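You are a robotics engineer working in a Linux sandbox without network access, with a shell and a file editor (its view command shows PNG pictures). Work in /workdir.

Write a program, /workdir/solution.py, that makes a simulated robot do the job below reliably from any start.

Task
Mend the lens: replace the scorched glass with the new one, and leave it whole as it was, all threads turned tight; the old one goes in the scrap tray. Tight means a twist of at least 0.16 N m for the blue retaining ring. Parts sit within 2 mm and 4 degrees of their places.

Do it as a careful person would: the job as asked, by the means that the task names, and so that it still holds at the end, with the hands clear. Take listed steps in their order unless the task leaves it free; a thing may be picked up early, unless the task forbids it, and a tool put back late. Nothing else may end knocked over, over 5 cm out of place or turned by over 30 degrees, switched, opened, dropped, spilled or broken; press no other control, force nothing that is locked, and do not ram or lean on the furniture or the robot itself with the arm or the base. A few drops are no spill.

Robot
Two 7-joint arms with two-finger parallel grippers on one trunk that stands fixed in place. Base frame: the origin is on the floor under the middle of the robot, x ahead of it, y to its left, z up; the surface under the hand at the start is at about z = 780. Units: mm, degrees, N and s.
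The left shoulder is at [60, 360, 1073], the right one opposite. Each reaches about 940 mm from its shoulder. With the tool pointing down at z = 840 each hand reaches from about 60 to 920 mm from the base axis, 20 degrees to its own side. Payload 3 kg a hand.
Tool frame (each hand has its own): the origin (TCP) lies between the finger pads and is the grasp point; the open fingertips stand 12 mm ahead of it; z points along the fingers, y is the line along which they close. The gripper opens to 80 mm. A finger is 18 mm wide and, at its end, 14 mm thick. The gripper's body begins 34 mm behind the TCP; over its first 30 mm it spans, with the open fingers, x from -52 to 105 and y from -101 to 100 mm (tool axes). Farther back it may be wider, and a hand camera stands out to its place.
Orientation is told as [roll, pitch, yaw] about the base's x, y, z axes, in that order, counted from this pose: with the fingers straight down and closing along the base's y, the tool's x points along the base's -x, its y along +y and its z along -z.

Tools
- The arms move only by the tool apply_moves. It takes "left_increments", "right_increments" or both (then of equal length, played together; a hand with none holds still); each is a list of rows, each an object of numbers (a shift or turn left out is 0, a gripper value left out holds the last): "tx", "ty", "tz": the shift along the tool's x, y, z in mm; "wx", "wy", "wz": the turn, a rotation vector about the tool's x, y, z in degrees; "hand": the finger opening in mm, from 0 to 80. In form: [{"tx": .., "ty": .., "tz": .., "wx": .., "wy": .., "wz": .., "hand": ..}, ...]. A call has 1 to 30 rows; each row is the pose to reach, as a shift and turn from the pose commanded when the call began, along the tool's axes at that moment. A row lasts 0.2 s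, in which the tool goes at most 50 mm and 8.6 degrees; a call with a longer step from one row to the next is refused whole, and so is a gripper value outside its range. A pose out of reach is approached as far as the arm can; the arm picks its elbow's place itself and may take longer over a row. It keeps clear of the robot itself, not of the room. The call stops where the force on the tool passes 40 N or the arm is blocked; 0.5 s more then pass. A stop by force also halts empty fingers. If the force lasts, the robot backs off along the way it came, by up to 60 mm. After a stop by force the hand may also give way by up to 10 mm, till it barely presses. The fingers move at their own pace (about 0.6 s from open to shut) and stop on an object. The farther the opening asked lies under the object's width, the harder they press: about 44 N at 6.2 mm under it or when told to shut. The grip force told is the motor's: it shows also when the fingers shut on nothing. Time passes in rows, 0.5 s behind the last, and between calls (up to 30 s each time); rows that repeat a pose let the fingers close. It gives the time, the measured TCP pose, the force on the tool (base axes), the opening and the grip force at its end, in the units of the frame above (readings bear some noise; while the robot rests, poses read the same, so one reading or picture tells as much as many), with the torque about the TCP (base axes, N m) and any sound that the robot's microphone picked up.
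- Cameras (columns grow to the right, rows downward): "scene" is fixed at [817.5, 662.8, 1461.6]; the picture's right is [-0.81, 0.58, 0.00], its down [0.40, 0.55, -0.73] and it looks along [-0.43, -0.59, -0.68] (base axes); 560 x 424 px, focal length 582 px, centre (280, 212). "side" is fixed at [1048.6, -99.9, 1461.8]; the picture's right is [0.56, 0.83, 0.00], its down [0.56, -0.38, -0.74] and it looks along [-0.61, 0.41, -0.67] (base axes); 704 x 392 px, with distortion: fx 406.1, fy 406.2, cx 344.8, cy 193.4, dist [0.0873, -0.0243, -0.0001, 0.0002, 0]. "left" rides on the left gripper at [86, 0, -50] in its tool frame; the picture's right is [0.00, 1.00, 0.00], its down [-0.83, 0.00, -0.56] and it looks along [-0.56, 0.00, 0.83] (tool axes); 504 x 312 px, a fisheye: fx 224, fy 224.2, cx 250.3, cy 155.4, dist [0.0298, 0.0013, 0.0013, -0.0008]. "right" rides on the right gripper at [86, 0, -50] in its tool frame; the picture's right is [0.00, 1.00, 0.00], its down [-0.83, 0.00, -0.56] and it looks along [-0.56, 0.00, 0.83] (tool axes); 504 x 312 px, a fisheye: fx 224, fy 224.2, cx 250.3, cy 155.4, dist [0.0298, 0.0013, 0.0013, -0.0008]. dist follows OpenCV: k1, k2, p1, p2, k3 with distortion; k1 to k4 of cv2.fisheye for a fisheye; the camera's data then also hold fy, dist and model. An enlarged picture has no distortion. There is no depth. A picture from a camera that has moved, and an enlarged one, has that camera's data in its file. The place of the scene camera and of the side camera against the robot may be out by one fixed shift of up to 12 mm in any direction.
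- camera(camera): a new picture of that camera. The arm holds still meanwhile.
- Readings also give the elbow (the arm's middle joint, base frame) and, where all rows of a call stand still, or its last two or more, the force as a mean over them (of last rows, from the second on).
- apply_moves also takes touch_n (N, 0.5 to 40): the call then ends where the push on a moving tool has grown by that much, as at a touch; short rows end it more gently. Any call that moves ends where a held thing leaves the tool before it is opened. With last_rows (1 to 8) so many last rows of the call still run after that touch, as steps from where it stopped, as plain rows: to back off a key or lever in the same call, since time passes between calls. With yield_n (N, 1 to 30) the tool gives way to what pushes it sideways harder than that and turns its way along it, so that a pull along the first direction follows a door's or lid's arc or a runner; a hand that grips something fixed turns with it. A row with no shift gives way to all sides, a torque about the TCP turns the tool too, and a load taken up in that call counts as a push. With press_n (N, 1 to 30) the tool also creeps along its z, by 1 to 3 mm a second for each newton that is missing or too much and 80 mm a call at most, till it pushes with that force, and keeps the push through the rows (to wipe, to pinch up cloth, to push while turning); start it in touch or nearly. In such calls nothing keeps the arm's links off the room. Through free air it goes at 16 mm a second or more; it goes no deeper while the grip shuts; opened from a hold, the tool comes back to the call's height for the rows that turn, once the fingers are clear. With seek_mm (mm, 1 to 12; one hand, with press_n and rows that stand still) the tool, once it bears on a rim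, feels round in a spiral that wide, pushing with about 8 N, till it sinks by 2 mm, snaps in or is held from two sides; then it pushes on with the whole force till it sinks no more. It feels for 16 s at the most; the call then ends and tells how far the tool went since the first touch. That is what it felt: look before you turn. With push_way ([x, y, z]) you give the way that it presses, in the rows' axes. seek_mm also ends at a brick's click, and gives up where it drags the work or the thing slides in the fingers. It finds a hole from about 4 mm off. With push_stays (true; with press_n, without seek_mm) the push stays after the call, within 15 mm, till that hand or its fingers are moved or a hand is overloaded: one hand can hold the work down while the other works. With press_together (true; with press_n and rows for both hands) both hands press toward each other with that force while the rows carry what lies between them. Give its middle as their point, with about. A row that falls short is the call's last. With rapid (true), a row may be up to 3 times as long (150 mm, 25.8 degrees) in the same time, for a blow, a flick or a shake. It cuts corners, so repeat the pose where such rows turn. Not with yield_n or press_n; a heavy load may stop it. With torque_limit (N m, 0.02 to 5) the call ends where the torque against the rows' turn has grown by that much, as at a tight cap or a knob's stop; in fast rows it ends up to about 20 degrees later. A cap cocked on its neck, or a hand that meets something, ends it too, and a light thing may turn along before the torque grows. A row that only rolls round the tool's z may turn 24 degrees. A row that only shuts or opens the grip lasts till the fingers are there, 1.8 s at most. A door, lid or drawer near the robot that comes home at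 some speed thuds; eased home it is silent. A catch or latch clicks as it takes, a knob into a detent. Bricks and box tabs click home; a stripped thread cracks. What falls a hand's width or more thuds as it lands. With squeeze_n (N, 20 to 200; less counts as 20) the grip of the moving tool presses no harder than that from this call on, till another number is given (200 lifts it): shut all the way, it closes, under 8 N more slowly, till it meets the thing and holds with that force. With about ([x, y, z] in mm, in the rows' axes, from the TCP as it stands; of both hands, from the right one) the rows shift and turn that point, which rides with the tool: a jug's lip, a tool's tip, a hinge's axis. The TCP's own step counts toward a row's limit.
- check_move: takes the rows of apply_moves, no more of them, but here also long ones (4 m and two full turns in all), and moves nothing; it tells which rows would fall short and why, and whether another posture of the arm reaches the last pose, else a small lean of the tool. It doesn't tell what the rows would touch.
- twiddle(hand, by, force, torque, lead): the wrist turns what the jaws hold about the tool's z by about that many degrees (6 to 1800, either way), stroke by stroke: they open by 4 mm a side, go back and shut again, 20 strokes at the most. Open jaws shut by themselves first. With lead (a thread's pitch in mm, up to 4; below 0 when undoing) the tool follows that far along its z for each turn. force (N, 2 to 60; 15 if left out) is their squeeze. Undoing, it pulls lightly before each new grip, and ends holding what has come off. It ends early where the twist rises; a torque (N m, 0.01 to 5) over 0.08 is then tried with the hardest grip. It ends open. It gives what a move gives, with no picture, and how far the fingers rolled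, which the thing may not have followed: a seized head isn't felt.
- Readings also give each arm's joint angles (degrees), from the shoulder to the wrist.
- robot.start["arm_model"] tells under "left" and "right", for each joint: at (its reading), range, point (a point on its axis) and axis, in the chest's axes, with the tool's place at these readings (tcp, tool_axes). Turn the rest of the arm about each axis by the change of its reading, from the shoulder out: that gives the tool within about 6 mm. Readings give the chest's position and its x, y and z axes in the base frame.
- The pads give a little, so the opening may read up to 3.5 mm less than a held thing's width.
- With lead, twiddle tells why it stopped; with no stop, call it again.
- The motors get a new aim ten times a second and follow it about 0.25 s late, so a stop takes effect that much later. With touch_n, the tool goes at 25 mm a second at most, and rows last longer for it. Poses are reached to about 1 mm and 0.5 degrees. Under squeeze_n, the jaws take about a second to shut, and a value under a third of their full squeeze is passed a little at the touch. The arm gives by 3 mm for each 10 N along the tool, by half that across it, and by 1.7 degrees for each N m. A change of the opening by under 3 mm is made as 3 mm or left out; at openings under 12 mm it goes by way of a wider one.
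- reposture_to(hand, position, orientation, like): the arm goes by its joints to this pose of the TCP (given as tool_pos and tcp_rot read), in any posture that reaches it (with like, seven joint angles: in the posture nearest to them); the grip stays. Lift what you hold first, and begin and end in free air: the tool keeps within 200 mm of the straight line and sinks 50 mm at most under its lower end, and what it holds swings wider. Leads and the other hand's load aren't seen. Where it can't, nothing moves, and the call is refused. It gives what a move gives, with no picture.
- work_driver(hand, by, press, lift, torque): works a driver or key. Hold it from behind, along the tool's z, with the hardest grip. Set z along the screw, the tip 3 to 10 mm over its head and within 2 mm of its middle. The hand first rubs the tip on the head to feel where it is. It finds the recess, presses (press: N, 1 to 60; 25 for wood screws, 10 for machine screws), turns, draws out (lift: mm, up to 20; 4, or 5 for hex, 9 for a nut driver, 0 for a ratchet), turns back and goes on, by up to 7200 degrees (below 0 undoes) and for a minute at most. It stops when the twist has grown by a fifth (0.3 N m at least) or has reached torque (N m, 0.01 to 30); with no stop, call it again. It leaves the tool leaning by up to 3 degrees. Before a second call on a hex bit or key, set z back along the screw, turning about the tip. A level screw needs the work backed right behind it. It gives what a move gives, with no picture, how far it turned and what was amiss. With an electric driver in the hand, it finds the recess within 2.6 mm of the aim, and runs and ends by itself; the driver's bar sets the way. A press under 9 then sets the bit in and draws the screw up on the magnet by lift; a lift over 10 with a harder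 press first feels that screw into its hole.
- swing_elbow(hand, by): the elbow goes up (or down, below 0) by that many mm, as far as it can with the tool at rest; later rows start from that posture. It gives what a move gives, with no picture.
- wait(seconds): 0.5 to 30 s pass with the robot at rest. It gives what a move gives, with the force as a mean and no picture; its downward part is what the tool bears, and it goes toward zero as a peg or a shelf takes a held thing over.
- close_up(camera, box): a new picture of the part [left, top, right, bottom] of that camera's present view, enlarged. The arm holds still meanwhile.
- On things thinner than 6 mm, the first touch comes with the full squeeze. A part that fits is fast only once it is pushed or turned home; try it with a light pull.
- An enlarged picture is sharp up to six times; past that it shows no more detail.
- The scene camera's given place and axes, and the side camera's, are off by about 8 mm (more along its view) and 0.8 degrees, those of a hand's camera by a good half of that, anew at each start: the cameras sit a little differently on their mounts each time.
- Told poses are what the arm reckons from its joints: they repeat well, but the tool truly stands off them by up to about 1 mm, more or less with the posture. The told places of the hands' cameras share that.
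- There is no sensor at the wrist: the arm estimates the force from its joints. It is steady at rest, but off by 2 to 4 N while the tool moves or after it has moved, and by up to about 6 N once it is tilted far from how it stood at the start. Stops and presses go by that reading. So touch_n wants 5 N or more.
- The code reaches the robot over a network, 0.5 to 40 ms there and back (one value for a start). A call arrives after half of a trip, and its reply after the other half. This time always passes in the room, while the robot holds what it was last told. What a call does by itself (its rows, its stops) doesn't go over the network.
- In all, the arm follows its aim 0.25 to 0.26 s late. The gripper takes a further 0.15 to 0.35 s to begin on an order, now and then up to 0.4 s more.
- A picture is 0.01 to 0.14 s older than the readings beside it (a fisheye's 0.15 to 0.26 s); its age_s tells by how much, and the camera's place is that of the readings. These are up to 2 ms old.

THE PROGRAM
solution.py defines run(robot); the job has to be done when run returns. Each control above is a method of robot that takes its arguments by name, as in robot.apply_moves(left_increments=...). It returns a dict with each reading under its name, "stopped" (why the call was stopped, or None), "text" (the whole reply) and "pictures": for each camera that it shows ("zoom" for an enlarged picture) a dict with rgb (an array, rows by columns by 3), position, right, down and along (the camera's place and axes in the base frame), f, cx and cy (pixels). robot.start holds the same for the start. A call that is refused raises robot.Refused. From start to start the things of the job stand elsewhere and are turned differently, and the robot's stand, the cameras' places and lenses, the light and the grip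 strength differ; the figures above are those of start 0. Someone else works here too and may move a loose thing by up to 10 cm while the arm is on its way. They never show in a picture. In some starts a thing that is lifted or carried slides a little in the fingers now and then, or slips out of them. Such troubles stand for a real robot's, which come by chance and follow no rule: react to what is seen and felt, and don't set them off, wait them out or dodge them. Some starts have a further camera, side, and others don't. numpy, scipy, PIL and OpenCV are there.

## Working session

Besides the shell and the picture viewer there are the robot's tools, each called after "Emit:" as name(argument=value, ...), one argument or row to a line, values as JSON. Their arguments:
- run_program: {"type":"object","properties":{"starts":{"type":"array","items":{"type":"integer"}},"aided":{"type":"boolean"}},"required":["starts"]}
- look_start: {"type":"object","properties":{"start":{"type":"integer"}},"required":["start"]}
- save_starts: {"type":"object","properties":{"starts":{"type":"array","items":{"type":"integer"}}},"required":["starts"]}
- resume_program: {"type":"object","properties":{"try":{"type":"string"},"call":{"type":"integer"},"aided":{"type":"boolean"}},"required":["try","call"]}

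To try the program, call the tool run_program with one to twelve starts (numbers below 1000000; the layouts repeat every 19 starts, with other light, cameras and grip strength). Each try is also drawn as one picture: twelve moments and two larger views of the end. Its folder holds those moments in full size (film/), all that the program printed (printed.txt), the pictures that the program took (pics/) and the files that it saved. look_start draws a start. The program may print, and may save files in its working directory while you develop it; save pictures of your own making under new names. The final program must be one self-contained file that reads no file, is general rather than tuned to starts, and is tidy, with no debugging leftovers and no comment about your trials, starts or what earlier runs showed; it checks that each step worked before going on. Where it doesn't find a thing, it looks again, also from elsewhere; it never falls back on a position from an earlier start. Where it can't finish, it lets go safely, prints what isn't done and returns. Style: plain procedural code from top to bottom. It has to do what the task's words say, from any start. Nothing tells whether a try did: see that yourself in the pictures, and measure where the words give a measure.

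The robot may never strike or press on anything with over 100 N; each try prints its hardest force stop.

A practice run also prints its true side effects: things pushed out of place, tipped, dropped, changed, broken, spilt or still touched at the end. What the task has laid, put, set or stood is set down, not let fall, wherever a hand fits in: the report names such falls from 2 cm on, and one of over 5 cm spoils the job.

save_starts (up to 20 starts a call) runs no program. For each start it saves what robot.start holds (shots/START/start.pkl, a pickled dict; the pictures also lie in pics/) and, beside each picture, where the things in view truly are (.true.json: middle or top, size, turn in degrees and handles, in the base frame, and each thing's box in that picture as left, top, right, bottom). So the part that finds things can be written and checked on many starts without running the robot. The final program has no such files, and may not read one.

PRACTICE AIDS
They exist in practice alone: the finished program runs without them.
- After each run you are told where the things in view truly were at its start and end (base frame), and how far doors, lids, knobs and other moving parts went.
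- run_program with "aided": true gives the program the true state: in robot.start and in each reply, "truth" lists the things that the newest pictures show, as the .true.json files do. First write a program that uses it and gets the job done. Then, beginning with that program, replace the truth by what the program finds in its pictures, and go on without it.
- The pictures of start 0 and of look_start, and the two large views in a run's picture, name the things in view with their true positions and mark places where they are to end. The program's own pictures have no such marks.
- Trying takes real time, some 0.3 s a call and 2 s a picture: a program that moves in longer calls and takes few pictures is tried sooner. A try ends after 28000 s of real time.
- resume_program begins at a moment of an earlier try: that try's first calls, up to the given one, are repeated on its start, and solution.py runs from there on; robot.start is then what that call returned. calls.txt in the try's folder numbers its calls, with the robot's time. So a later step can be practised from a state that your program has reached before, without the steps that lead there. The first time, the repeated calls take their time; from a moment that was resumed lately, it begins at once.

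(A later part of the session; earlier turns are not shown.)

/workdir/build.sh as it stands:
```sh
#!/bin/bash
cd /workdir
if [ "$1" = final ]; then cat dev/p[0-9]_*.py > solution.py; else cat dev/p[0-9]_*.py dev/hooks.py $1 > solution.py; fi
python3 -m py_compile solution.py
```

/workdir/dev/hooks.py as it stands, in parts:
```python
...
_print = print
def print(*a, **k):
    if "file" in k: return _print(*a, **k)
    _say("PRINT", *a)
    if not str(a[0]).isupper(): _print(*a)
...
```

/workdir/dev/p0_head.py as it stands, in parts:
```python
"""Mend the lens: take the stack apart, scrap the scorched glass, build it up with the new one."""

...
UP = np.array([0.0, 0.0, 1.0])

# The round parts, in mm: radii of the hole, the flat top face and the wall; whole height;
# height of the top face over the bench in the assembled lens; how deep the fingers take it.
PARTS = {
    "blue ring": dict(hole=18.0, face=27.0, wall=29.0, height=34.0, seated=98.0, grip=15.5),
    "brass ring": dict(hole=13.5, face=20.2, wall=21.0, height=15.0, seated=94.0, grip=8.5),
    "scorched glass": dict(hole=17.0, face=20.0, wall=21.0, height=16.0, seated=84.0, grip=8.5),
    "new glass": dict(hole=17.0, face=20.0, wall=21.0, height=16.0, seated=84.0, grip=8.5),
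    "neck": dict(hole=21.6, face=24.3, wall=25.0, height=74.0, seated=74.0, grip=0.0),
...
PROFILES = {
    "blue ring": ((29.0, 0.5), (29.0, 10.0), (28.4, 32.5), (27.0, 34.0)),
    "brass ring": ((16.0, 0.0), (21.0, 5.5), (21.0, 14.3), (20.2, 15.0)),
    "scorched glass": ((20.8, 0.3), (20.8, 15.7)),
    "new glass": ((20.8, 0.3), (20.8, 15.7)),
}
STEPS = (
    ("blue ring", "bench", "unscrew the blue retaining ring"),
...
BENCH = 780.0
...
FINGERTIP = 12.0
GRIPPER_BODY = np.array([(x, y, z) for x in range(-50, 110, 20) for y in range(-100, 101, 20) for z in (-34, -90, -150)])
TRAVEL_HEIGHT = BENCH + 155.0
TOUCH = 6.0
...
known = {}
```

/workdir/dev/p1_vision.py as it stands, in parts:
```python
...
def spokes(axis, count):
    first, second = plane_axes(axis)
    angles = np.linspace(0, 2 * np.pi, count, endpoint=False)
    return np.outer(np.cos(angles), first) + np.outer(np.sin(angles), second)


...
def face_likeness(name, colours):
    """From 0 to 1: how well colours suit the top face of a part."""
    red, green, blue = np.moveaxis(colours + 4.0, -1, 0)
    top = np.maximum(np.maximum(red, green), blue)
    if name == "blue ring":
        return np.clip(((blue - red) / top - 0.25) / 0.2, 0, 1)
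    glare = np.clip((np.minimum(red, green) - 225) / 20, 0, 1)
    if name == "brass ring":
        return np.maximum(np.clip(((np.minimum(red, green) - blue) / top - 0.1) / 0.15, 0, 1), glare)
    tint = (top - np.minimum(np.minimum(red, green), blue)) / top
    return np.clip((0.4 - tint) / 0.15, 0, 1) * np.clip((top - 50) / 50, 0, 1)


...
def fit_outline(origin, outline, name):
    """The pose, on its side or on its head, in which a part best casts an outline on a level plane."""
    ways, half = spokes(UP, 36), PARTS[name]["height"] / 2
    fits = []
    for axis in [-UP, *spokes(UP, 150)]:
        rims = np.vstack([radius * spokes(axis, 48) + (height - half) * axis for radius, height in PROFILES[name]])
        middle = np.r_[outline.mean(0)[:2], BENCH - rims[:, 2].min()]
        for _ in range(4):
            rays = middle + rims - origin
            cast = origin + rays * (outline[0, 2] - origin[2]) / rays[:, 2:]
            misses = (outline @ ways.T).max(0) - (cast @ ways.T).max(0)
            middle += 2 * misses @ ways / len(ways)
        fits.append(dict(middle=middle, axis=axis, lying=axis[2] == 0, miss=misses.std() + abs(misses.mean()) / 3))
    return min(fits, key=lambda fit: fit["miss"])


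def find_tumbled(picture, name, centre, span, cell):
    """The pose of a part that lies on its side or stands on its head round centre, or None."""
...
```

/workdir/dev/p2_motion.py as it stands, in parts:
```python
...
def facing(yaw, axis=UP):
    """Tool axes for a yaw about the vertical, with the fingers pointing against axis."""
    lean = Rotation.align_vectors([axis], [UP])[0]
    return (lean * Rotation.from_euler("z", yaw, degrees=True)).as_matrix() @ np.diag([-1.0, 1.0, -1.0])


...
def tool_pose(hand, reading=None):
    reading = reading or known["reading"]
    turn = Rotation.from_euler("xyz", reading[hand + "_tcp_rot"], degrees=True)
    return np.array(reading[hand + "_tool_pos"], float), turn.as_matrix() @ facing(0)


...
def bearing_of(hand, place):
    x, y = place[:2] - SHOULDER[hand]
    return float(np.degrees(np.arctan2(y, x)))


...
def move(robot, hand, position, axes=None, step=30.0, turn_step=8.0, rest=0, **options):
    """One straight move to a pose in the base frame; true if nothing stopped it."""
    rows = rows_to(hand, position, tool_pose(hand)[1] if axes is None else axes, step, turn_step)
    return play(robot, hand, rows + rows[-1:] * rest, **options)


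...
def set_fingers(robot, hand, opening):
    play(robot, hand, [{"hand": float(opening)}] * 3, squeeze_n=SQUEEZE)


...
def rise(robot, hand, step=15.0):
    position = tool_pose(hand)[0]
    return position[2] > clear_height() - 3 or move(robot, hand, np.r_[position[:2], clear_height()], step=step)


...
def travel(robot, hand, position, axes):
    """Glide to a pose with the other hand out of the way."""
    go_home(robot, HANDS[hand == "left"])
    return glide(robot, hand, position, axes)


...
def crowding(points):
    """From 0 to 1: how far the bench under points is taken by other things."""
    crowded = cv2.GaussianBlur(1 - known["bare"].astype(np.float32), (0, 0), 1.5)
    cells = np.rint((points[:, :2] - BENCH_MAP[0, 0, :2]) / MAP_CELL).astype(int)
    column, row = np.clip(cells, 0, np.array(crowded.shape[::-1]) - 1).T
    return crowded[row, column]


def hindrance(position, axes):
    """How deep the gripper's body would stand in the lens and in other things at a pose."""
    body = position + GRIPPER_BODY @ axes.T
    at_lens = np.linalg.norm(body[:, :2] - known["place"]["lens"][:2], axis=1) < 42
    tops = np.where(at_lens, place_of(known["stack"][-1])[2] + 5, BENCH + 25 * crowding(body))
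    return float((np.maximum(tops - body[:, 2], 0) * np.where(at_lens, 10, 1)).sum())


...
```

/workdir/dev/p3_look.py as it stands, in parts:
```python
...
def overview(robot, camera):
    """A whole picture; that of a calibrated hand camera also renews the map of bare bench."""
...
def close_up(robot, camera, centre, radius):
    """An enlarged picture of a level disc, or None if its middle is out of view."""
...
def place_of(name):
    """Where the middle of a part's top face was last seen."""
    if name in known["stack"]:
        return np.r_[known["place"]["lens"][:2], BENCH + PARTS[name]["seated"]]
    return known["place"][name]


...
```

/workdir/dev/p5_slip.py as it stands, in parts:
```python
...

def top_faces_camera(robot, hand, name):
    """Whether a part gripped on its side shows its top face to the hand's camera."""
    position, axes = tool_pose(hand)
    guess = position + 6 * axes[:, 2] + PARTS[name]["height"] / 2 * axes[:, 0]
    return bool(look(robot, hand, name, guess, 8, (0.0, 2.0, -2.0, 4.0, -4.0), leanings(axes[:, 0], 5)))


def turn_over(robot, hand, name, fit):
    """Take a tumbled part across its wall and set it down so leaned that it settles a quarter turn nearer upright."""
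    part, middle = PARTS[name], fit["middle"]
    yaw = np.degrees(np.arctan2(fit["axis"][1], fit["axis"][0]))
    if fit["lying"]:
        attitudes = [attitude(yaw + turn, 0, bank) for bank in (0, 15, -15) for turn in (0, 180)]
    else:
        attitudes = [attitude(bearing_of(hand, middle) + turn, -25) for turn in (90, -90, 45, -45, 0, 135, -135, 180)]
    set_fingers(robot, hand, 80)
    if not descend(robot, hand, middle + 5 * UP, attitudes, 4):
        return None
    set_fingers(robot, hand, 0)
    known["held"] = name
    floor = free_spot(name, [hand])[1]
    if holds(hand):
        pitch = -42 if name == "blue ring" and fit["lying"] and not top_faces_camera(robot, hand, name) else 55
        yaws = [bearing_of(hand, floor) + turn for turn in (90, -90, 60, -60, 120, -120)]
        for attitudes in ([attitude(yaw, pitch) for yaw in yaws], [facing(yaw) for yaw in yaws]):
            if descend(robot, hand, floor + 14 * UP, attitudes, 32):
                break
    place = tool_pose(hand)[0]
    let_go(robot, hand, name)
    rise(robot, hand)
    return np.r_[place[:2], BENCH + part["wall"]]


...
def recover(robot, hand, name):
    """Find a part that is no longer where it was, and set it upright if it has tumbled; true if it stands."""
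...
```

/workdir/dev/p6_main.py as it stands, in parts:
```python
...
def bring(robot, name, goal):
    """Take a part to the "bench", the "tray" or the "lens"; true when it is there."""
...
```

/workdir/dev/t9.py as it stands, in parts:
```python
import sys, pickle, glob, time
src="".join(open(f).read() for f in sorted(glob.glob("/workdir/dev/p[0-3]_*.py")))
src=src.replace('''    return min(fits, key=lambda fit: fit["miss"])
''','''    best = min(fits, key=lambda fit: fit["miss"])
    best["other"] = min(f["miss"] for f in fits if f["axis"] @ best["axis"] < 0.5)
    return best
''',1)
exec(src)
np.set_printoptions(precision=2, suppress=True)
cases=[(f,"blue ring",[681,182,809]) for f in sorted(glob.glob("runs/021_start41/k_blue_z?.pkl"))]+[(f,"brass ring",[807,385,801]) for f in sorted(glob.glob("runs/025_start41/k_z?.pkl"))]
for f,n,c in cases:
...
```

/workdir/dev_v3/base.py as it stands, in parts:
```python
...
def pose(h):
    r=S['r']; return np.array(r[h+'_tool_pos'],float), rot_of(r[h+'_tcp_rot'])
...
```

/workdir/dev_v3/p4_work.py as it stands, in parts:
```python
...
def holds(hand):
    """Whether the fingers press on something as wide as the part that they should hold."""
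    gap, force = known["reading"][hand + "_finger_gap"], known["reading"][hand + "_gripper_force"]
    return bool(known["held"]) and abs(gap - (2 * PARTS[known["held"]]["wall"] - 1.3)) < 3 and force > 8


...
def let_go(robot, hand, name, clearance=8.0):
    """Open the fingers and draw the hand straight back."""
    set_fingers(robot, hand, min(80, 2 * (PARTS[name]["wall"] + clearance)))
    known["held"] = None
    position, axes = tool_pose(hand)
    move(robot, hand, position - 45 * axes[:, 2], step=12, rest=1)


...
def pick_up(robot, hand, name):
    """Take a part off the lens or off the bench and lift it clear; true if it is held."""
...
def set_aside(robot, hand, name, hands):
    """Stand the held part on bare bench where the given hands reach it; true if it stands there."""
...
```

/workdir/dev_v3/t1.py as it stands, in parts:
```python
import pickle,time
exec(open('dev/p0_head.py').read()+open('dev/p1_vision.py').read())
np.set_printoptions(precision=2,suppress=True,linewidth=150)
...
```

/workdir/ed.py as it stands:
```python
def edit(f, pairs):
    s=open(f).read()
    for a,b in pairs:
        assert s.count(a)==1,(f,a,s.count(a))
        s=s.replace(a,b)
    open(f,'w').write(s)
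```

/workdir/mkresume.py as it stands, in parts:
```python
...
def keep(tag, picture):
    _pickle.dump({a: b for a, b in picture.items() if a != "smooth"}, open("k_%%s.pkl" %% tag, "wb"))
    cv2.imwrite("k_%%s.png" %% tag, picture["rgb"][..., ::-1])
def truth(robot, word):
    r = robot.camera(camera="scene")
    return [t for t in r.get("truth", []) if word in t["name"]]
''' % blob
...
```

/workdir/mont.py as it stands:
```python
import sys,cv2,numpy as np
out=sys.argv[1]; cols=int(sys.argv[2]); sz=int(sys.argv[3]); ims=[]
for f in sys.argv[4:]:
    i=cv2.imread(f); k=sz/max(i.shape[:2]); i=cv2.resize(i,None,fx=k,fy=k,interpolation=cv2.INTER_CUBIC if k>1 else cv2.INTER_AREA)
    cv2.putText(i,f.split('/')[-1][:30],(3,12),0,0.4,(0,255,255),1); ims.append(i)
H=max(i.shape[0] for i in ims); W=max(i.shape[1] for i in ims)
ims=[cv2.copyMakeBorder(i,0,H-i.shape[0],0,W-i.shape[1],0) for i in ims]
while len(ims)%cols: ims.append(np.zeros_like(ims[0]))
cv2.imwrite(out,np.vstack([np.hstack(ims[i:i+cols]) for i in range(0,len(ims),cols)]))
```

```bash
cd /workdir && cat > dev/t10.py <<'EOF'
import sys, pickle, glob, time
src="".join(open(f).read() for f in sorted(glob.glob("/workdir/dev/p[0-3]_*.py")))
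src=src.replace('''    return min(fits, key=lambda fit: fit["miss"])
''','''    best = min(fits, key=lambda fit: fit["miss"])
    best["outline"], best["origin"] = outline, origin
    return best
''',1)
exec(src)
np.set_printoptions(precision=2, suppress=True)
def cases(n,c,files,tfiles):
    out=[find_tumbled(pickle.load(open(f,"rb")),n,np.array(c,float),70,0.25) for f in files]
    for f in tfiles:
        a=list(pickle.load(open(f,"rb"))[0]); a[4]=0.25
        out.append(find_tumbled(*a))
    return out
def solve(n,fits,p0):
    ways=spokes(UP,72); half=PARTS[n]["height"]/2; k=len(p0)*2
    def res(v):
        r=[(v[:k]-np.ravel(p0))*0.3]
        for i,f in enumerate(fits):
            x,y,t=v[k+3*i:k+3*i+3]; axis=np.array([np.cos(t),np.sin(t),0])
            rims=np.vstack([ra*spokes(axis,96)+(h-half)*axis for ra,h in v[:k].reshape(-1,2)])
            rays=np.r_[x,y,f["middle"][2]]+rims-f["origin"]
            cast=f["origin"]+rays*(f["outline"][0,2]-f["origin"][2])/rays[:,2:]
            r.append((f["outline"]@ways.T).max(0)-(cast@ways.T).max(0))
        return np.concatenate(r)
    v=np.r_[np.ravel(p0),np.ravel([[f["middle"][0],f["middle"][1],np.arctan2(f["axis"][1],f["axis"][0])] for f in fits])]
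    s=least_squares(res,v,loss="soft_l1",f_scale=0.3); print(n,s.x[:k].reshape(-1,2).tolist(),s.fun.std())
np.set_printoptions(precision=1)
solve("blue ring",cases("blue ring",[681,182,809],sorted(glob.glob("runs/021_start41/k_blue_z?.pkl")),["runs/023_start41/t_%s.pkl"%t for t in ("019","064","114")]),[(28,0),(29,1),(29,10),(28.4,32),(27,34)])
solve("brass ring",cases("brass ring",[807,385,801],sorted(glob.glob("runs/025_start41/k_z?.pkl")),[]),[(15,0),(16,1),(20.2,5),(21,5.8),(21,14.3),(20.2,15)])
solve("scorched glass",cases("scorched glass",0,[],["runs/023_start41/t_250.pkl"]),[(20,0),(21,1),(21,15),(20,16)])
EOF
python3 dev/t10.py | sed -E 's/([0-9]\.[0-9]{2})[0-9]+/\1/g'
```

```text
blue ring [[27.79, -0.04], [29.01, 1.18], [29.0, 10.0], [29.17, 31.70], [26.47, 34.13]] 0.10
brass ring [[15.39, 0.16], [16.0, 1.0], [20.03, 5.15], [20.54, 5.79], [20.56, 14.20], [19.61, 14.77]] 0.21
scorched glass [[18.64, -0.51], [20.81, 0.80], [18.72, 16.42], [19.72, 15.83]] 0.26
```

```bash
cd /workdir && python3 - <<'EOF'
from ed import edit
import re
s=open('dev/p0_head.py').read()
a=s.index('# The round parts, in mm'); b=s.index('STEPS = (')
s=s[:a]+'''# The round parts, in mm: radii of the hole, the flat top face, the wall and the underside; whole
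# height; height of the top face over the bench in the assembled lens; how deep the fingers take it.
PARTS = {
    "blue ring": dict(hole=18.0, face=27.0, wall=29.0, foot=27.9, height=34.0, seated=98.0, grip=15.5),
    "brass ring": dict(hole=13.5, face=20.2, wall=21.0, foot=15.5, height=15.0, seated=94.0, grip=8.5),
    "scorched glass": dict(hole=17.0, face=20.0, wall=21.0, foot=20.0, height=16.0, seated=84.0, grip=8.5),
    "new glass": dict(hole=17.0, face=20.0, wall=21.0, foot=20.0, height=16.0, seated=84.0, grip=8.5),
    "neck": dict(hole=21.6, face=24.3, wall=25.0, height=74.0, seated=74.0),
}
'''+s[b:]
open('dev/p0_head.py','w').write(s)
edit('dev/p1_vision.py', [
('''    ways, half = spokes(UP, 36), PARTS[name]["height"] / 2
    fits = []
''','''    face, wall, foot, height = (PARTS[name][key] for key in ("face", "wall", "foot", "height"))
    corners = (foot, 0), (wall, wall - foot), (wall, height - wall + face), (face, height)
    ways = spokes(UP, 36)
    fits = []
'''),
('''(height - half) * axis for radius, height in PROFILES[name]])''','''(level - height / 2) * axis for radius, level in corners])'''),
])
s=open('dev/p5_slip.py').read()
a=s.index('def top_faces_camera'); b=s.index('def turn_over')
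s=s[:a]+s[b:]
open('dev/p5_slip.py','w').write(s)
edit('dev/p5_slip.py', [
('''for turn in (0, 180)]''','''for turn in (180, 0)]'''),
('''-42 if name == "blue ring" and fit["lying"] and not top_faces_camera(robot, hand, name) else 55''','''55 if tool_pose(hand)[1][:, 0] @ fit["axis"] > 0 else -42'''),
])
edit('dev/hooks.py',[(' top_faces_camera','')])
EOF
python3 dev/t9.py runs/023_start41/t_{011,019,064,087,092,114,221,250}.pkl runs/024_start41/t_{112,133,163,223}.pkl
cat > dev/e9.py <<'EOF'
def tell(robot, word):
    return [(t["centre"], t.get("tilt")) for t in truth(robot, word)]
def tumble(robot, h, name):
    global attitude
    top = place_of(name)
    real = attitude
    attitude = lambda yaw, pitch, bank=0: real(yaw, -32 if pitch == -25 else pitch, bank)
    r = turn_over(robot, h, name, dict(middle=top - PARTS[name]["height"] / 2 * UP + (5 * UP if name != "blue ring" else 0), axis=-UP, lying=False))
    attitude = real
    return r
def experiment(robot):
    h = "left"
    _print(tell(robot, "brass"))
    place = np.array([807., 385, 801])
    axes = facing(bearing_of(h, place))
    travel(robot, h, place + 120 * UP, axes)
    overview(robot, h)
    fit = find_tumbled(close_up(robot, h, place, 70), "brass ring", place, 70, 0.5)
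    place = turn_over(robot, h, "brass ring", dict(fit, axis=-fit["axis"]))
    _print("head", place, tell(robot, "brass"))
    m = np.array(tell(robot, "brass")[0][0])
    for i, (wrist, back) in enumerate(((0, 0), (-60, 50), (-120, 0))):
        axes = facing(bearing_of(h, m) + wrist)
        travel(robot, h, m + 92 * UP - back * axes[:, 0], axes)
        keep("z%d" % i, close_up(robot, h, m, 35))
    _print("up", recover(robot, h, "brass ring"), tell(robot, "brass"))
    _print(bring(robot, "scorched glass", "bench"))
    place = tumble(robot, h, "scorched glass")
    _print("side", place, tell(robot, "scorched"))
    _print("up", recover(robot, h, "scorched glass"), tell(robot, "scorched"))
EOF
python3 mkresume.py runs/024_start41/known_105.pkl dev/e9.py
```

```text
021_start41/k_blue_z0.pkl 0.3s (array([680.7, 181.6, 809. ]), array([0.73, 0.68, 0.  ]), 0.31, 0.38)
021_start41/k_blue_z1.pkl 0.3s (array([680.2 , 181.64, 809.  ]), array([0.76, 0.65, 0.  ]), 0.28, 0.34)
021_start41/k_blue_z2.pkl 0.3s (array([680.37, 180.97, 809.  ]), array([0.73, 0.68, 0.  ]), 0.3, 0.4)
021_start41/k_blue_z3.pkl 0.8s (array([680.14, 181.11, 809.  ]), array([0.76, 0.65, 0.  ]), 0.25, 0.3)
025_start41/k_z0.pkl 0.7s (array([807.15, 384.43, 801.  ]), array([-0.54,  0.84,  0.  ]), 0.38, 1.32)
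025_start41/k_z1.pkl 0.7s (array([807.04, 384.47, 801.  ]), array([-0.54,  0.84,  0.  ]), 0.27, 0.96)
025_start41/k_z2.pkl 0.7s (array([807.69, 383.65, 801.  ]), array([-0.54,  0.84,  0.  ]), 0.43, 1.32)
025_start41/k_z3.pkl 0.8s (array([806.76, 384.9 , 801.  ]), array([-0.54,  0.84,  0.  ]), 0.52, 1.43)
t_011.pkl blue ring 400 3.6s (array([679.45, 181.63, 809.  ]), array([-0.76, -0.65, -0.  ]), 0.54, 0.6)
t_019.pkl blue ring 70 0.3s (array([680.2 , 181.57, 809.  ]), array([0.73, 0.68, 0.  ]), 0.3, 0.38)
t_064.pkl blue ring 70 0.3s (array([669.54, 192.12, 809.  ]), array([0.7 , 0.71, 0.  ]), 0.31, 0.36)
t_087.pkl blue ring 400 1.2s (array([708.33, 377.6 , 797.  ]), array([-0., -0., -1.]), 0.37, 4.17)
t_092.pkl blue ring 70 0.3s (array([708.4 , 378.32, 797.  ]), array([-0., -0., -1.]), 0.22, 3.48)
t_114.pkl blue ring 70 0.3s (array([684.27, 287.31, 809.  ]), array([-0.1 , -0.99, -0.  ]), 0.25, 0.34)
t_221.pkl scorched glass 400 1.6s (array([665.17,  38.04, 801.  ]), array([-0.5 , -0.87, -0.  ]), 0.79, 0.79)
t_250.pkl scorched glass 70 1.0s (array([663.93,  36.63, 801.  ]), array([-0.5 , -0.87, -0.  ]), 0.71, 0.71)
t_112.pkl brass ring 400 0.9s (array([804.  , 384.59, 801.  ]), array([-0.54,  0.84,  0.  ]), 1.08, 1.64)
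t_133.pkl brass ring 400 1.2s None
t_163.pkl brass ring 400 0.7s None
t_223.pkl brass ring 400 2.0s (array([802.25, 385.95, 801.  ]), array([-0.57,  0.82,  0.  ]), 1.36, 1.78)
```

Emit:
resume_program(
  try="024_start41",
  call=206,
  aided=true,
)

```text
start 41: the program crashed; ended at 394 s after 29 calls; force stops 0; side effects: none; picture: runs/026_start41/film.png
truly, at the start (base frame, mm): lens barrel middle [771.0, 82.0, 817.0], turned -100.0 degrees; new glass middle [771.0, 298.0, 791.0], turned 102.0 degrees; brass pressure ring middle [771.0, 82.0, 866.0], turned -100.0 degrees; blue retaining ring middle [771.0, 82.0, 861.0], turned -100.0 degrees; scorched glass middle [771.0, 82.0, 856.0], turned -100.0 degrees; lens scrap top [710.0, -70.0, 784.0], turned -90.0 degrees; scrap tray middle [710.0, -70.0, 792.0], turned -90.0 degrees; white optics pad middle [781.0, 247.0, 782.0], turned -113.0 degrees
truly, at the end (base frame, mm): 
truly, parts that move: blue reset button slides from 0 (shut) to 2 (open) mm: -0 at the start, -0 to -0 on the way, -0 at the end; grade dial turns from -45 (shut) to 45 (open) degrees: -45 at the start, -45 to -45 on the way, -45 at the end; extractor switch turns from -40 (shut) to 40 (open) degrees: 40 at the start, 40 to 40 on the way, 40 at the end; keyboard drawer slides from 0 (shut) to 240 (open) mm: 0 at the start, 0 to 0 on the way, 0 at the end; bench scale tare button slides from 0 (shut) to 2 (open) mm: -0 at the start, -0 to -0 on the way, -0 at the end
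[([807.0, 385.0, 801.0], 90)]
head [750.  423.7 801. ] []
Traceback (most recent call last):
  File "solution.py", line 1222, in run
    experiment(robot)
    ~~~~~~~~~~^^^^^^^
  File "solution.py", line 1207, in experiment
    m = np.array(tell(robot, "brass")[0][0])
                 ~~~~~~~~~~~~~~~~~~~~^^^
IndexError: list index out of range
```

```bash
cd /workdir && python3 mont.py /tmp/a.png 4 320 runs/026_start41/k_z?.png;  grep -v '\. apply\|measure.* s0\.[0-3]\|measure.*None\|can_reach.*True\|feel_down' runs/026_start41/log.txt | cut -c1-150 | grep -v '> descend\|descend left True' | head -70
```

```text
  1  . wait r {'seconds': 0.5} t350 [401.3, -400.7, 1099.7] [0.0, 0.1, 0.0] F [0.6, -1.0, -1.0] Mz -0.02 gap 80.2 0.1  
 11  < find_tumbled brass ring tumbled([806.85 384.16 801.  ] axis [-0.54  0.84  0.  ] miss 0.47) 0.7s
 11  > turn_over left brass ring
 19   < free_spot brass ring (103.08, [750. 424. 780.]) 0.0s
 27  < turn_over left brass ring [750.  423.7 801. ] [ WARN:0@0.010] global loadsave.cpp:275 findDecoder imread_('runs/026_start41/k_z?.png'): can't open/read file: check file path/integrity
Traceback (most recent call last):
  File "/workdir/mont.py", line 4, in <module>
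    i=cv2.imread(f); k=sz/max(i.shape[:2]); i=cv2.resize(i,None,fx=k,fy=k,interpolation=cv2.INTER_CUBIC if k>1 else cv2.INTER_AREA)
                              ^^^^^^^
AttributeError: 'NoneType' object has no attribute 'shape'
```

View /tmp/a.png

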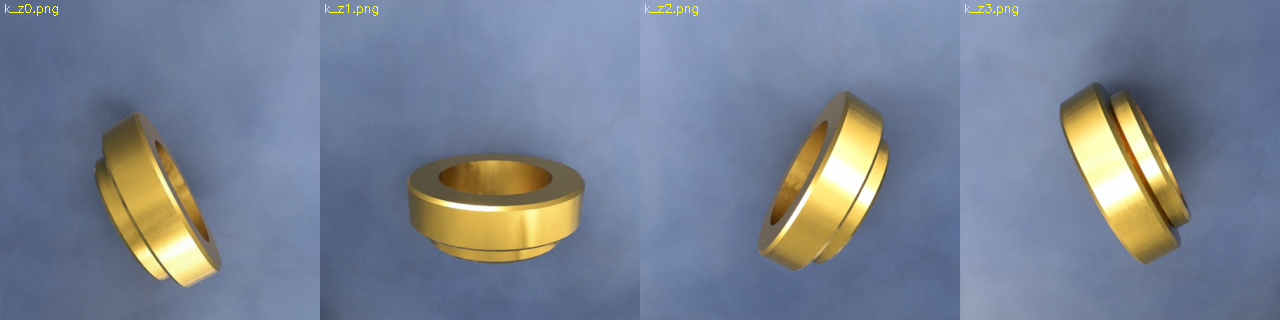

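```bash
cd /workdir && python3 - <<'EOF'
from ed import edit
edit('mkresume.py',[('''    r = robot.camera(camera="scene")
    return [t for t in r.get("truth", []) if word in t["name"]]''','''    for camera in ("scene", "left", "right"):
        found = [t for t in robot.camera(camera=camera).get("truth", []) if word in t["name"]]
        if found: return found
    return []''')])
edit('dev/e9.py',[('''    m = np.array(tell(robot, "brass")[0][0])
''','''    travel(robot, h, place + 120 * UP, axes)
    _print("head", place, tell(robot, "brass"))
    m = np.array(tell(robot, "brass")[0][0])
''')])
EOF
python3 mkresume.py runs/024_start41/known_105.pkl dev/e9.py
```

```text
(no output)
```

Emit:
resume_program(
  try="024_start41",
  call=206,
  aided=true,
)

```text
start 41: the program ran to its end; ended at 633 s after 165 calls; force stops 0; side effects: none; picture: runs/027_start41/film.png
truly, at the start (base frame, mm): lens barrel middle [771.0, 82.0, 817.0], turned -100.0 degrees; new glass middle [771.0, 298.0, 791.0], turned 102.0 degrees; brass pressure ring middle [771.0, 82.0, 866.0], turned -100.0 degrees; blue retaining ring middle [771.0, 82.0, 861.0], turned -100.0 degrees; scorched glass middle [771.0, 82.0, 856.0], turned -100.0 degrees; lens scrap top [710.0, -70.0, 784.0], turned -90.0 degrees; scrap tray middle [710.0, -70.0, 792.0], turned -90.0 degrees; white optics pad middle [781.0, 247.0, 782.0], turned -113.0 degrees
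truly, at the end (base frame, mm): lens barrel middle [771.0, 82.0, 817.0], turned -100.0 degrees; new glass middle [763.0, 323.0, 788.0], turned 149.0 degrees; brass pressure ring middle [817.0, 393.0, 787.0], turned -27.0 degrees; blue retaining ring middle [777.0, 255.0, 802.0], turned 1.0 degrees; scorched glass middle [680.0, 231.0, 788.0], turned 120.0 degrees; lens scrap top [710.0, -70.0, 784.0], turned -90.0 degrees; white optics pad middle [783.0, 245.0, 782.0], turned -113.0 degrees; white lot card middle [955.0, 90.0, 781.0], turned -87.0 degrees; ink pad middle [1000.0, 260.0, 788.0], turned -90.0 degrees; scrap tray middle [710.0, -70.0, 792.0], turned -90.0 degrees; blue reset button middle [938.0, 419.0, 826.0], slid to -0.0 (shut 0.0, open 2.0); keyboard drawer middle [758.0, 380.0, 650.0], slid to 0.0 (shut 0.0, open 240.0); grade dial middle [935.0, 478.0, 834.0], turned to -45.0 degrees (shut -45.0, open 45.0); rubber stamp middle [1030.0, 359.0, 819.0], turned -90.0 degrees; extractor switch middle [935.0, 542.0, 834.0], turned to 40.0 degrees (shut -40.0, open 40.0); small cleaning brush middle [1040.0, 450.0, 797.0], turned -90.0 degrees
truly, parts that move: blue reset button slides from 0 (shut) to 2 (open) mm: -0 at the start, -0 to -0 on the way, -0 at the end; grade dial turns from -45 (shut) to 45 (open) degrees: -45 at the start, -45 to -45 on the way, -45 at the end; extractor switch turns from -40 (shut) to 40 (open) degrees: 40 at the start, 40 to 40 on the way, 40 at the end; keyboard drawer slides from 0 (shut) to 240 (open) mm: 0 at the start, 0 to 0 on the way, 0 at the end; bench scale tare button slides from 0 (shut) to 2 (open) mm: -0 at the start, -0 to -0 on the way, -0 at the end; gauge plunger slides from 0 (shut) to 10 (open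) mm: -0 at the start, -0 to -0 on the way, -0 at the end; gauge needle turns from 0 (shut) to 342 (open) degrees: -0 at the start, -0 to -0 on the way, -0 at the end
[([807.0, 385.0, 801.0], 90)]
head [750.1 423.7 801. ] [([753.0, 422.0, 787.0], 180)]
head [750.1 423.7 801. ] [([753.0, 422.0, 787.0], 180)]
up True [([817.0, 393.0, 787.0], 0)]
True
side [670.3 131.8 801. ] [([667.0, 122.0, 801.0], 90)]
up True [([680.0, 231.0, 788.0], 0)]
```

```bash
cd /workdir && rm -f /tmp/a.png; python3 mont.py /tmp/a.png 4 320 runs/027_start41/k_z?.png;  grep -v '\. apply\|measure.* s0\.[0-3]\|measure.*None\|can_reach.*True\|feel_down' runs/027_start41/log.txt | cut -c1-150 | grep -v '> descend\|descend left True' | head -70
```

```text
  1  . wait r {'seconds': 0.5} t350 [401.3, -400.7, 1099.7] [0.0, 0.1, 0.0] F [0.6, -1.0, -1.0] Mz -0.02 gap 80.2 0.1  
 11  < find_tumbled brass ring tumbled([805.33 384.6  801.  ] axis [-0.54  0.84  0.  ] miss 0.50) 0.7s
 11  > turn_over left brass ring
 19   < free_spot brass ring (103.08, [750. 424. 780.]) 0.0s
 27  < turn_over left brass ring [750.1 423.7 801. ] 
 42  > recover left brass ring
 44   < spot left brass ring False 1.4s
 45   < find_tumbled brass ring tumbled([752.45 422.12 787.5 ] axis [-0. -0. -1.] miss 0.53) 1.9s
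 45   > set_upright brass ring
 51    < spot left brass ring False 1.2s
 52    < find_tumbled brass ring tumbled([752.07 421.63 787.5 ] axis [-0. -0. -1.] miss 0.15) 0.8s
 52    > turn_over left brass ring
 60     < free_spot brass ring (95.06, [818. 364. 780.]) 0.0s
 69    < turn_over left brass ring [818.5 363.7 801. ] 
 73    < measure brass ring fit([816.11 393.02 795.42] tilt [ 0.23 -0.01] s0.98) 0.5s
 73    < spot left brass ring True 0.9s
 73   < set_upright brass ring True 
 73  < recover left brass ring True 
 74  > bring scorched glass bench
 74   < free_spot scorched glass (98.58, [738. 408. 780.]) 0.0s
 74   < choose_hand scorched glass bench (left, ['left']) 0.0s
 79   < free_spot scorched glass (48.64, [670. 208. 780.]) 0.0s
 79   < choose_hand scorched glass bench (left, ['left']) 0.0s
 79   > pick_up left scorched glass
 79    > grip left scorched glass
 81     < measure scorched glass fit([769.97  81.16 863.3 ] tilt [ 0.17 -0.09] s0.91) 0.4s
 84     < measure scorched glass fit([770.31  80.73 864.15] tilt [ 0.18 -0.09] s0.93) 0.2s
 88     < measure scorched glass fit([770.55  80.47 864.51] tilt [ 0.21 -0.11] s0.95) 0.7s
 88     < in_hand left scorched glass ([-0.75 -0.39  3.29], [-0. -0. -1.]) 0.7s
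 88    < grip left scorched glass True 
 89   < pick_up left scorched glass True 
 89   > set_aside left scorched glass
 89    < free_spot scorched glass (48.62, [670. 208. 780.]) 0.0s
 89    > stand_on left scorched glass
 91     < measure scorched glass fit([670.07 207.43 881.14] tilt [0.15 0.11] s0.95) 0.8s
 91     < in_hand left scorched glass ([-0.44 -0.4   3.36], [-0. -0. -1.]) 0.8s
 95    < stand_on left scorched glass True 
 95   < set_aside left scorched glass True 
 95  < bring scorched glass bench True 
 95  > turn_over left scorched glass
105    EVENT ['heard: thud'] None
116   < free_spot scorched glass (81.14, [670. 132. 780.]) 0.0s
124  < turn_over left scorched glass [670.3 131.8 801. ] 
125  > recover left scorched glass
131   < spot left scorched glass False 4.1s
132   < find_tumbled scorched glass tumbled([666.61 119.77 801.  ] axis [-0.15  0.99  0.  ] miss 0.74) 1.6s
132   > set_upright scorched glass
137    < measure scorched glass fit([761.18 323.17 796.43] tilt [ 0.25 -0.07] s0.74) 0.8s
137    < scorched_share  0.00 0.0s
138    < measure scorched glass fit([1061.87  541.76  770.71] tilt [-1.24 -0.67] s0.43) 0.8s
141    < spot left scorched glass False 4.6s
142    < find_tumbled scorched glass tumbled([666.48 120.75 801.  ] axis [-0.19  0.98  0.  ] miss 0.97) 0.3s
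142    > turn_over left scorched glass
150     < free_spot scorched glass (48.27, [674. 208. 780.]) 0.0s
159    < turn_over left scorched glass [673.6 208.7 801. ] 
163    < measure scorched glass fit([762.15 323.39 796.35] tilt [ 0.13 -0.06] s0.93) 0.6s
163    < scorched_share  0.00 0.0s
164    < measure scorched glass fit([679.38 230.39 796.17] tilt [0.22 0.02] s0.90) 0.5s
164    < scorched_share  0.91 0.0s
164    < spot left scorched glass True 1.4s
164   < set_upright scorched glass True 
164  < recover left scorched glass True 
```

View /tmp/a.png

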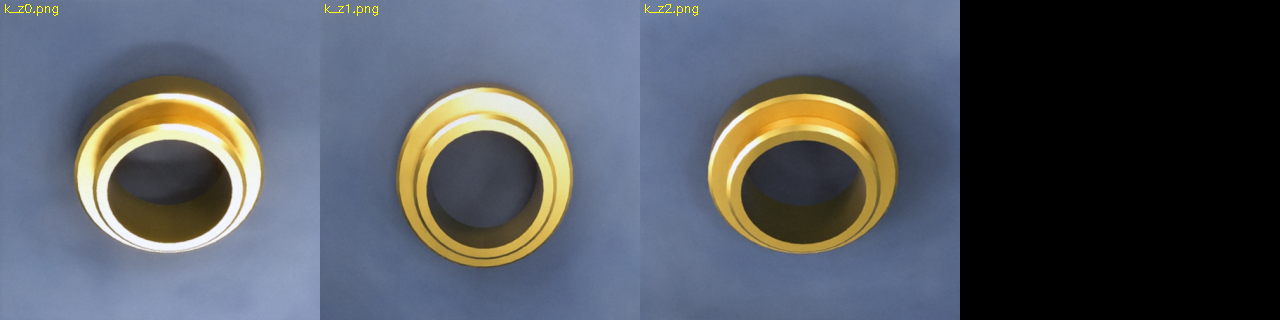

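```bash
cd /workdir && awk '$1>=95 && $1<=117' runs/027_start41/log.txt | cut -c1-190; grep -n 'thud' -B3 runs/027_start41/log.txt | head -0; sed -n '300,316p' runs/027_start41/calls.txt; ls runs/027_start41/film
```

```text
 95     . apply l  t501 [669.4, 208.4, 844.7] [0.0, 0.2, -9.2] F [-0.2, 0.6, 0.1] Mz -0.02 gap 53.2 0.0  
 95    < stand_on left scorched glass True 
 95   < set_aside left scorched glass True 
 95  < bring scorched glass bench True 
 95  > turn_over left scorched glass
 96   . apply l  t503 [669.4, 208.4, 844.6] [0.0, 0.2, -9.2] F [-0.3, 0.7, 0.2] Mz -0.02 gap 80.2 0.0  
 96   > descend left
 97    . apply l  t505 [669.9, 208.0, 935.5] [0.0, 0.2, -9.2] F [0.6, 0.9, 1.1] Mz -0.11 gap 80.2 0.0  
 98    . apply l  t508 [671.3, 208.4, 934.7] [0.4, -31.8, -104.3] F [2.4, 0.0, 0.5] Mz -0.15 gap 80.2 0.1  
 99    . apply l  t509 [670.3, 207.6, 928.4] [0.0, -32.1, -104.1] F [1.3, 1.5, 0.1] Mz -0.09 gap 80.2 0.1  
100    < can_reach left True 0.0s
101    . apply l {'touch_n': 6.0} t513 [670.6, 208.2, 848.1] [-0.4, -31.9, -103.5] F [1.5, 1.8, 0.0] Mz -0.03 gap 80.2 0.0  
102    . apply l {'touch_n': 6.0} t518 [671.4, 207.7, 809.5] [0.1, -31.7, -103.8] F [1.0, 1.9, 0.1] Mz -0.09 gap 80.2 0.1 stopped in row 22 (left hand): touch 
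103    . apply l  t520 [671.5, 209.0, 934.3] [0.0, -32.0, -103.8] F [1.1, 0.9, 0.7] Mz -0.1 gap 80.2 0.0  
104    . apply l  t522 [670.9, 207.1, 934.8] [-0.2, -32.3, -149.1] F [-0.1, 1.0, -1.6] Mz -0.01 gap 80.2 0.0  
105    EVENT ['heard: thud'] None
105    . apply l  t523 [671.7, 208.6, 929.2] [0.5, -31.9, -149.4] F [0.4, 0.3, 0.2] Mz 0.06 gap 80.2 0.0  ['heard: thud']
106    < can_reach left True 0.0s
107    . apply l {'touch_n': 6.0} t527 [670.5, 208.0, 847.6] [0.0, -31.9, -148.9] F [0.6, 1.1, 0.4] Mz 0.04 gap 80.2 0.1  
108    . apply l {'touch_n': 6.0} t530 [671.4, 208.0, 825.6] [0.0, -31.1, -148.6] F [-0.6, 1.5, 2.2] Mz 0.15 gap 80.2 0.1 stopped in row 15 (left hand): touch 
109    . apply l  t533 [672.8, 208.9, 934.2] [-0.2, -32.0, -148.5] F [0.4, 2.0, 0.2] Mz 0.06 gap 80.2 0.0  
110    . apply l  t536 [671.4, 208.1, 935.1] [0.3, 0.1, -58.9] F [-0.6, 1.2, -0.4] Mz 0.07 gap 80.2 0.1  
111    . apply l  t539 [671.0, 207.3, 935.3] [0.0, -32.1, 30.9] F [0.2, 0.3, 0.0] Mz 0.05 gap 80.2 0.1  
112    . apply l  t540 [670.5, 209.1, 927.6] [0.0, -31.6, 30.9] F [-0.5, -0.1, 0.9] Mz 0.0 gap 80.2 0.0  
113    < can_reach left True 0.0s
114    . apply l {'touch_n': 6.0} t544 [671.8, 207.2, 848.2] [-0.1, -32.1, 31.4] F [0.6, -0.3, 0.6] Mz 0.17 gap 80.2 0.1  
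115    . apply l {'touch_n': 6.0} t549 [671.2, 208.0, 798.8] [-0.1, -32.0, 30.9] F [0.0, 1.0, -0.8] Mz 0.12 gap 80.2 0.1  
115   < descend left True 
116   . apply l  t551 [671.2, 207.9, 798.9] [-0.1, -32.0, 30.9] F [0.0, 1.0, -1.0] Mz 0.12 gap 41.0 23.8  
116   < free_spot scorched glass (81.14, [670. 132. 780.]) 0.0s
116   > descend left
117    . apply l  t552 [670.9, 208.5, 885.2] [0.0, -32.0, 31.0] F [-1.6, 0.6, 0.8] Mz -0.22 gap 41.0 23.8  
300 499.7 s apply_moves
301 501.2 s apply_moves
302 502.7 s apply_moves
303 504.7 s apply_moves
304 508.0 s apply_moves
305 508.9 s apply_moves
306 508.9 s check_move
307 512.9 s apply_moves
308 517.9 s apply_moves
309 520.2 s apply_moves
310 522.1 s apply_moves
311 523.0 s apply_moves
312 523.1 s check_move
313 527.0 s apply_moves
314 530.5 s apply_moves
315 532.6 s apply_moves
316 535.7 s apply_moves
00_347s.png
01_351s.png
02_374s.png
03_394s.png
04_398s.png
05_419s.png
06_468s.png
07_470s.png
08_523s.png
09_571s.png
10_604s.png
11_633s.png
```

```bash
cd /workdir && python3 mont.py /tmp/a.png 2 620 runs/027_start41/film/{07_470s,08_523s}.png
```

```text
(no output)
```

View /tmp/a.png

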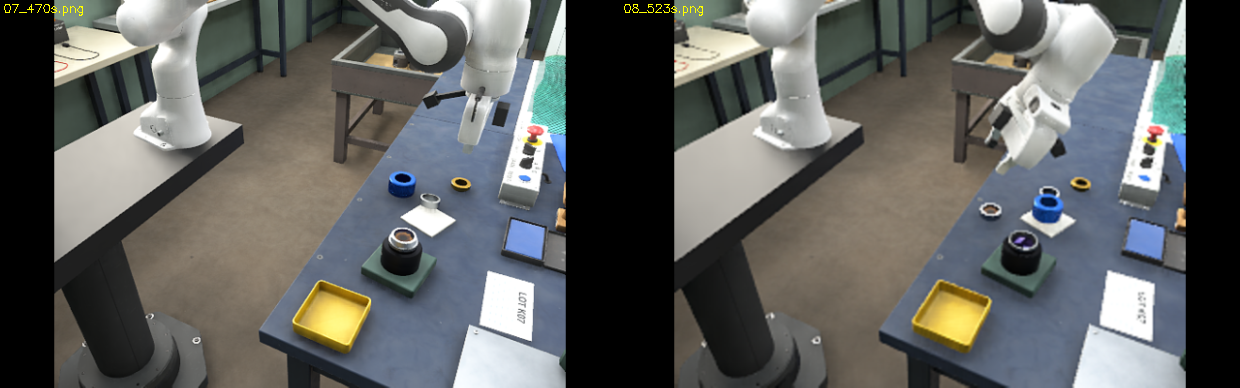

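```bash
cd /workdir && python3 - <<'EOF'
from ed import edit
edit('dev/p0_head.py',[('''GRIPPER_BODY = np.array([(x, y, z) for x in range(-50, 110, 20) for y in range(-100, 101, 20) for z in (-34, -90, -150)])
''','''GRIPPER_BODY = np.array([(x, y, z) for x in range(-45, 106, 15) for y in range(-100, 101, 20)
                         for z in (-34, -90, -150) if x < 40 or abs(y) < 30])
''')])
edit('dev/p2_motion.py',[('''    """How deep the gripper's body would stand in the lens and in other things at a pose."""
    body = position + GRIPPER_BODY @ axes.T
    at_lens = np.linalg.norm(body[:, :2] - known["place"]["lens"][:2], axis=1) < 42
    tops = np.where(at_lens, place_of(known["stack"][-1])[2] + 5, BENCH + 25 * crowding(body))
    return float((np.maximum(tops - body[:, 2], 0) * np.where(at_lens, 10, 1)).sum())
''','''    """How deep the gripper's body would stand in other things at a pose, the lens's parts counting most."""
    body = position + GRIPPER_BODY @ axes.T
    depth = np.maximum(BENCH + 30 * crowding(body) - body[:, 2], 0).sum()
    for top in (place_of(name) for name in PARTS if name != known["held"]):
        over = np.linalg.norm(body[:, :2] - top[:2], axis=1) < 42
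        depth += 10 * np.maximum(top[2] + 5 - body[over, 2], 0).sum()
    return depth
''')])
edit('dev/p5_slip.py',[('''    set_fingers(robot, hand, 80)
    if not descend''','''    known["place"][name] = middle
    set_fingers(robot, hand, 80)
    if not descend''')])
EOF
cat > dev/e9.py <<'EOF'
def tell(robot, word):
    return [(t["centre"], t.get("tilt")) for t in truth(robot, word)]
def drop_near(robot, h, name, d, angle):
    lens = known["place"]["lens"]
    _print(" pick", pick_up(robot, h, name) or pick_up(robot, h, name), end=" ")
    if not holds(h): return False
    way = np.array([np.cos(np.radians(angle)), np.sin(np.radians(angle)), 0])
    p = np.r_[lens[:2], BENCH] + d * way
    axes = facing(angle + 180)
    travel(robot, h, p + 140 * UP, axes)
    move(robot, h, p + 15 * UP, axes, 3, touch_n=6)
    _print("z", tool_pose(h)[0][2] - BENCH, end=" ")
    let_go(robot, h, name)
    rise(robot, h)
    known["place"][name] = p + (PARTS[name]["height"] + 5) * UP
    _print("dropped", d, angle, tell(robot, name[:5] if name != "blue ring" else "blue ret"))
    _print(" recover", recover(robot, h, name), known["place"][name])
    return True
def experiment(robot):
    h = "left"
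    _print("up", recover(robot, h, "brass ring"), tell(robot, "brass"))
    for d, angle in ((74, 170), (63, 170), (57, 125), (60, 215), (56, 80), (10, 100), (25, 170)):
        if not drop_near(robot, h, "brass ring", d, angle): break
    _print(pick_up(robot, h, "brass ring") and set_aside(robot, h, "brass ring", [h]))
EOF
python3 mkresume.py runs/024_start41/known_105.pkl dev/e9.py
```

```text
(no output)
```

Emit:
resume_program(
  try="024_start41",
  call=206,
  aided=true,
)

```text
start 41: the program ran to its end; ended at 481 s after 100 calls; force stops 1, the hardest at 40 N; side effects: none; picture: runs/028_start41/film.png
truly, at the start (base frame, mm): lens barrel middle [771.0, 82.0, 817.0], turned -100.0 degrees; new glass middle [771.0, 298.0, 791.0], turned 102.0 degrees; brass pressure ring middle [771.0, 82.0, 866.0], turned -100.0 degrees; blue retaining ring middle [771.0, 82.0, 861.0], turned -100.0 degrees; scorched glass middle [771.0, 82.0, 856.0], turned -100.0 degrees; lens scrap top [710.0, -70.0, 784.0], turned -90.0 degrees; scrap tray middle [710.0, -70.0, 792.0], turned -90.0 degrees; white optics pad middle [781.0, 247.0, 782.0], turned -113.0 degrees
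truly, at the end (base frame, mm): lens barrel middle [771.0, 82.0, 817.0], turned -100.0 degrees; new glass middle [771.0, 298.0, 791.0], turned 102.0 degrees; brass pressure ring middle [700.0, 92.0, 787.0], turned 139.0 degrees; blue retaining ring middle [702.0, 324.0, 797.0], turned 73.0 degrees; scorched glass middle [772.0, 82.0, 856.0], turned -100.0 degrees; lens scrap top [710.0, -70.0, 784.0], turned -90.0 degrees; scrap tray middle [710.0, -70.0, 792.0], turned -90.0 degrees; white optics pad middle [781.0, 247.0, 782.0], turned -113.0 degrees; white lot card middle [955.0, 90.0, 781.0], turned -87.0 degrees; ink pad middle [1000.0, 260.0, 788.0], turned -90.0 degrees; keyboard drawer middle [758.0, 380.0, 650.0], slid to 0.0 (shut 0.0, open 240.0); blue reset button middle [938.0, 419.0, 826.0], slid to -0.0 (shut 0.0, open 2.0); gauge plunger middle [1075.0, -60.0, 802.0], slid to -0.0 (shut 0.0, open 10.0); rubber stamp middle [1030.0, 359.0, 819.0], turned -90.0 degrees
truly, parts that move: blue reset button slides from 0 (shut) to 2 (open) mm: -0 at the start, -0 to -0 on the way, -0 at the end; grade dial turns from -45 (shut) to 45 (open) degrees: -45 at the start, -45 to -45 on the way, -45 at the end; extractor switch turns from -40 (shut) to 40 (open) degrees: 40 at the start, 40 to 40 on the way, 40 at the end; keyboard drawer slides from 0 (shut) to 240 (open) mm: 0 at the start, 0 to 0 on the way, 0 at the end; bench scale tare button slides from 0 (shut) to 2 (open) mm: -0 at the start, -0 to -0 on the way, -0 at the end; gauge plunger slides from 0 (shut) to 10 (open) mm: -0 at the start, -0 to -0 on the way, -0 at the end
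up True [([672.0, 215.0, 787.0], 0)]
 pick True z 29.0 dropped 74 170 [([700.0, 92.0, 787.0], 0)]
 recover True [699.1   91.89 795.37]
 pick False False
```

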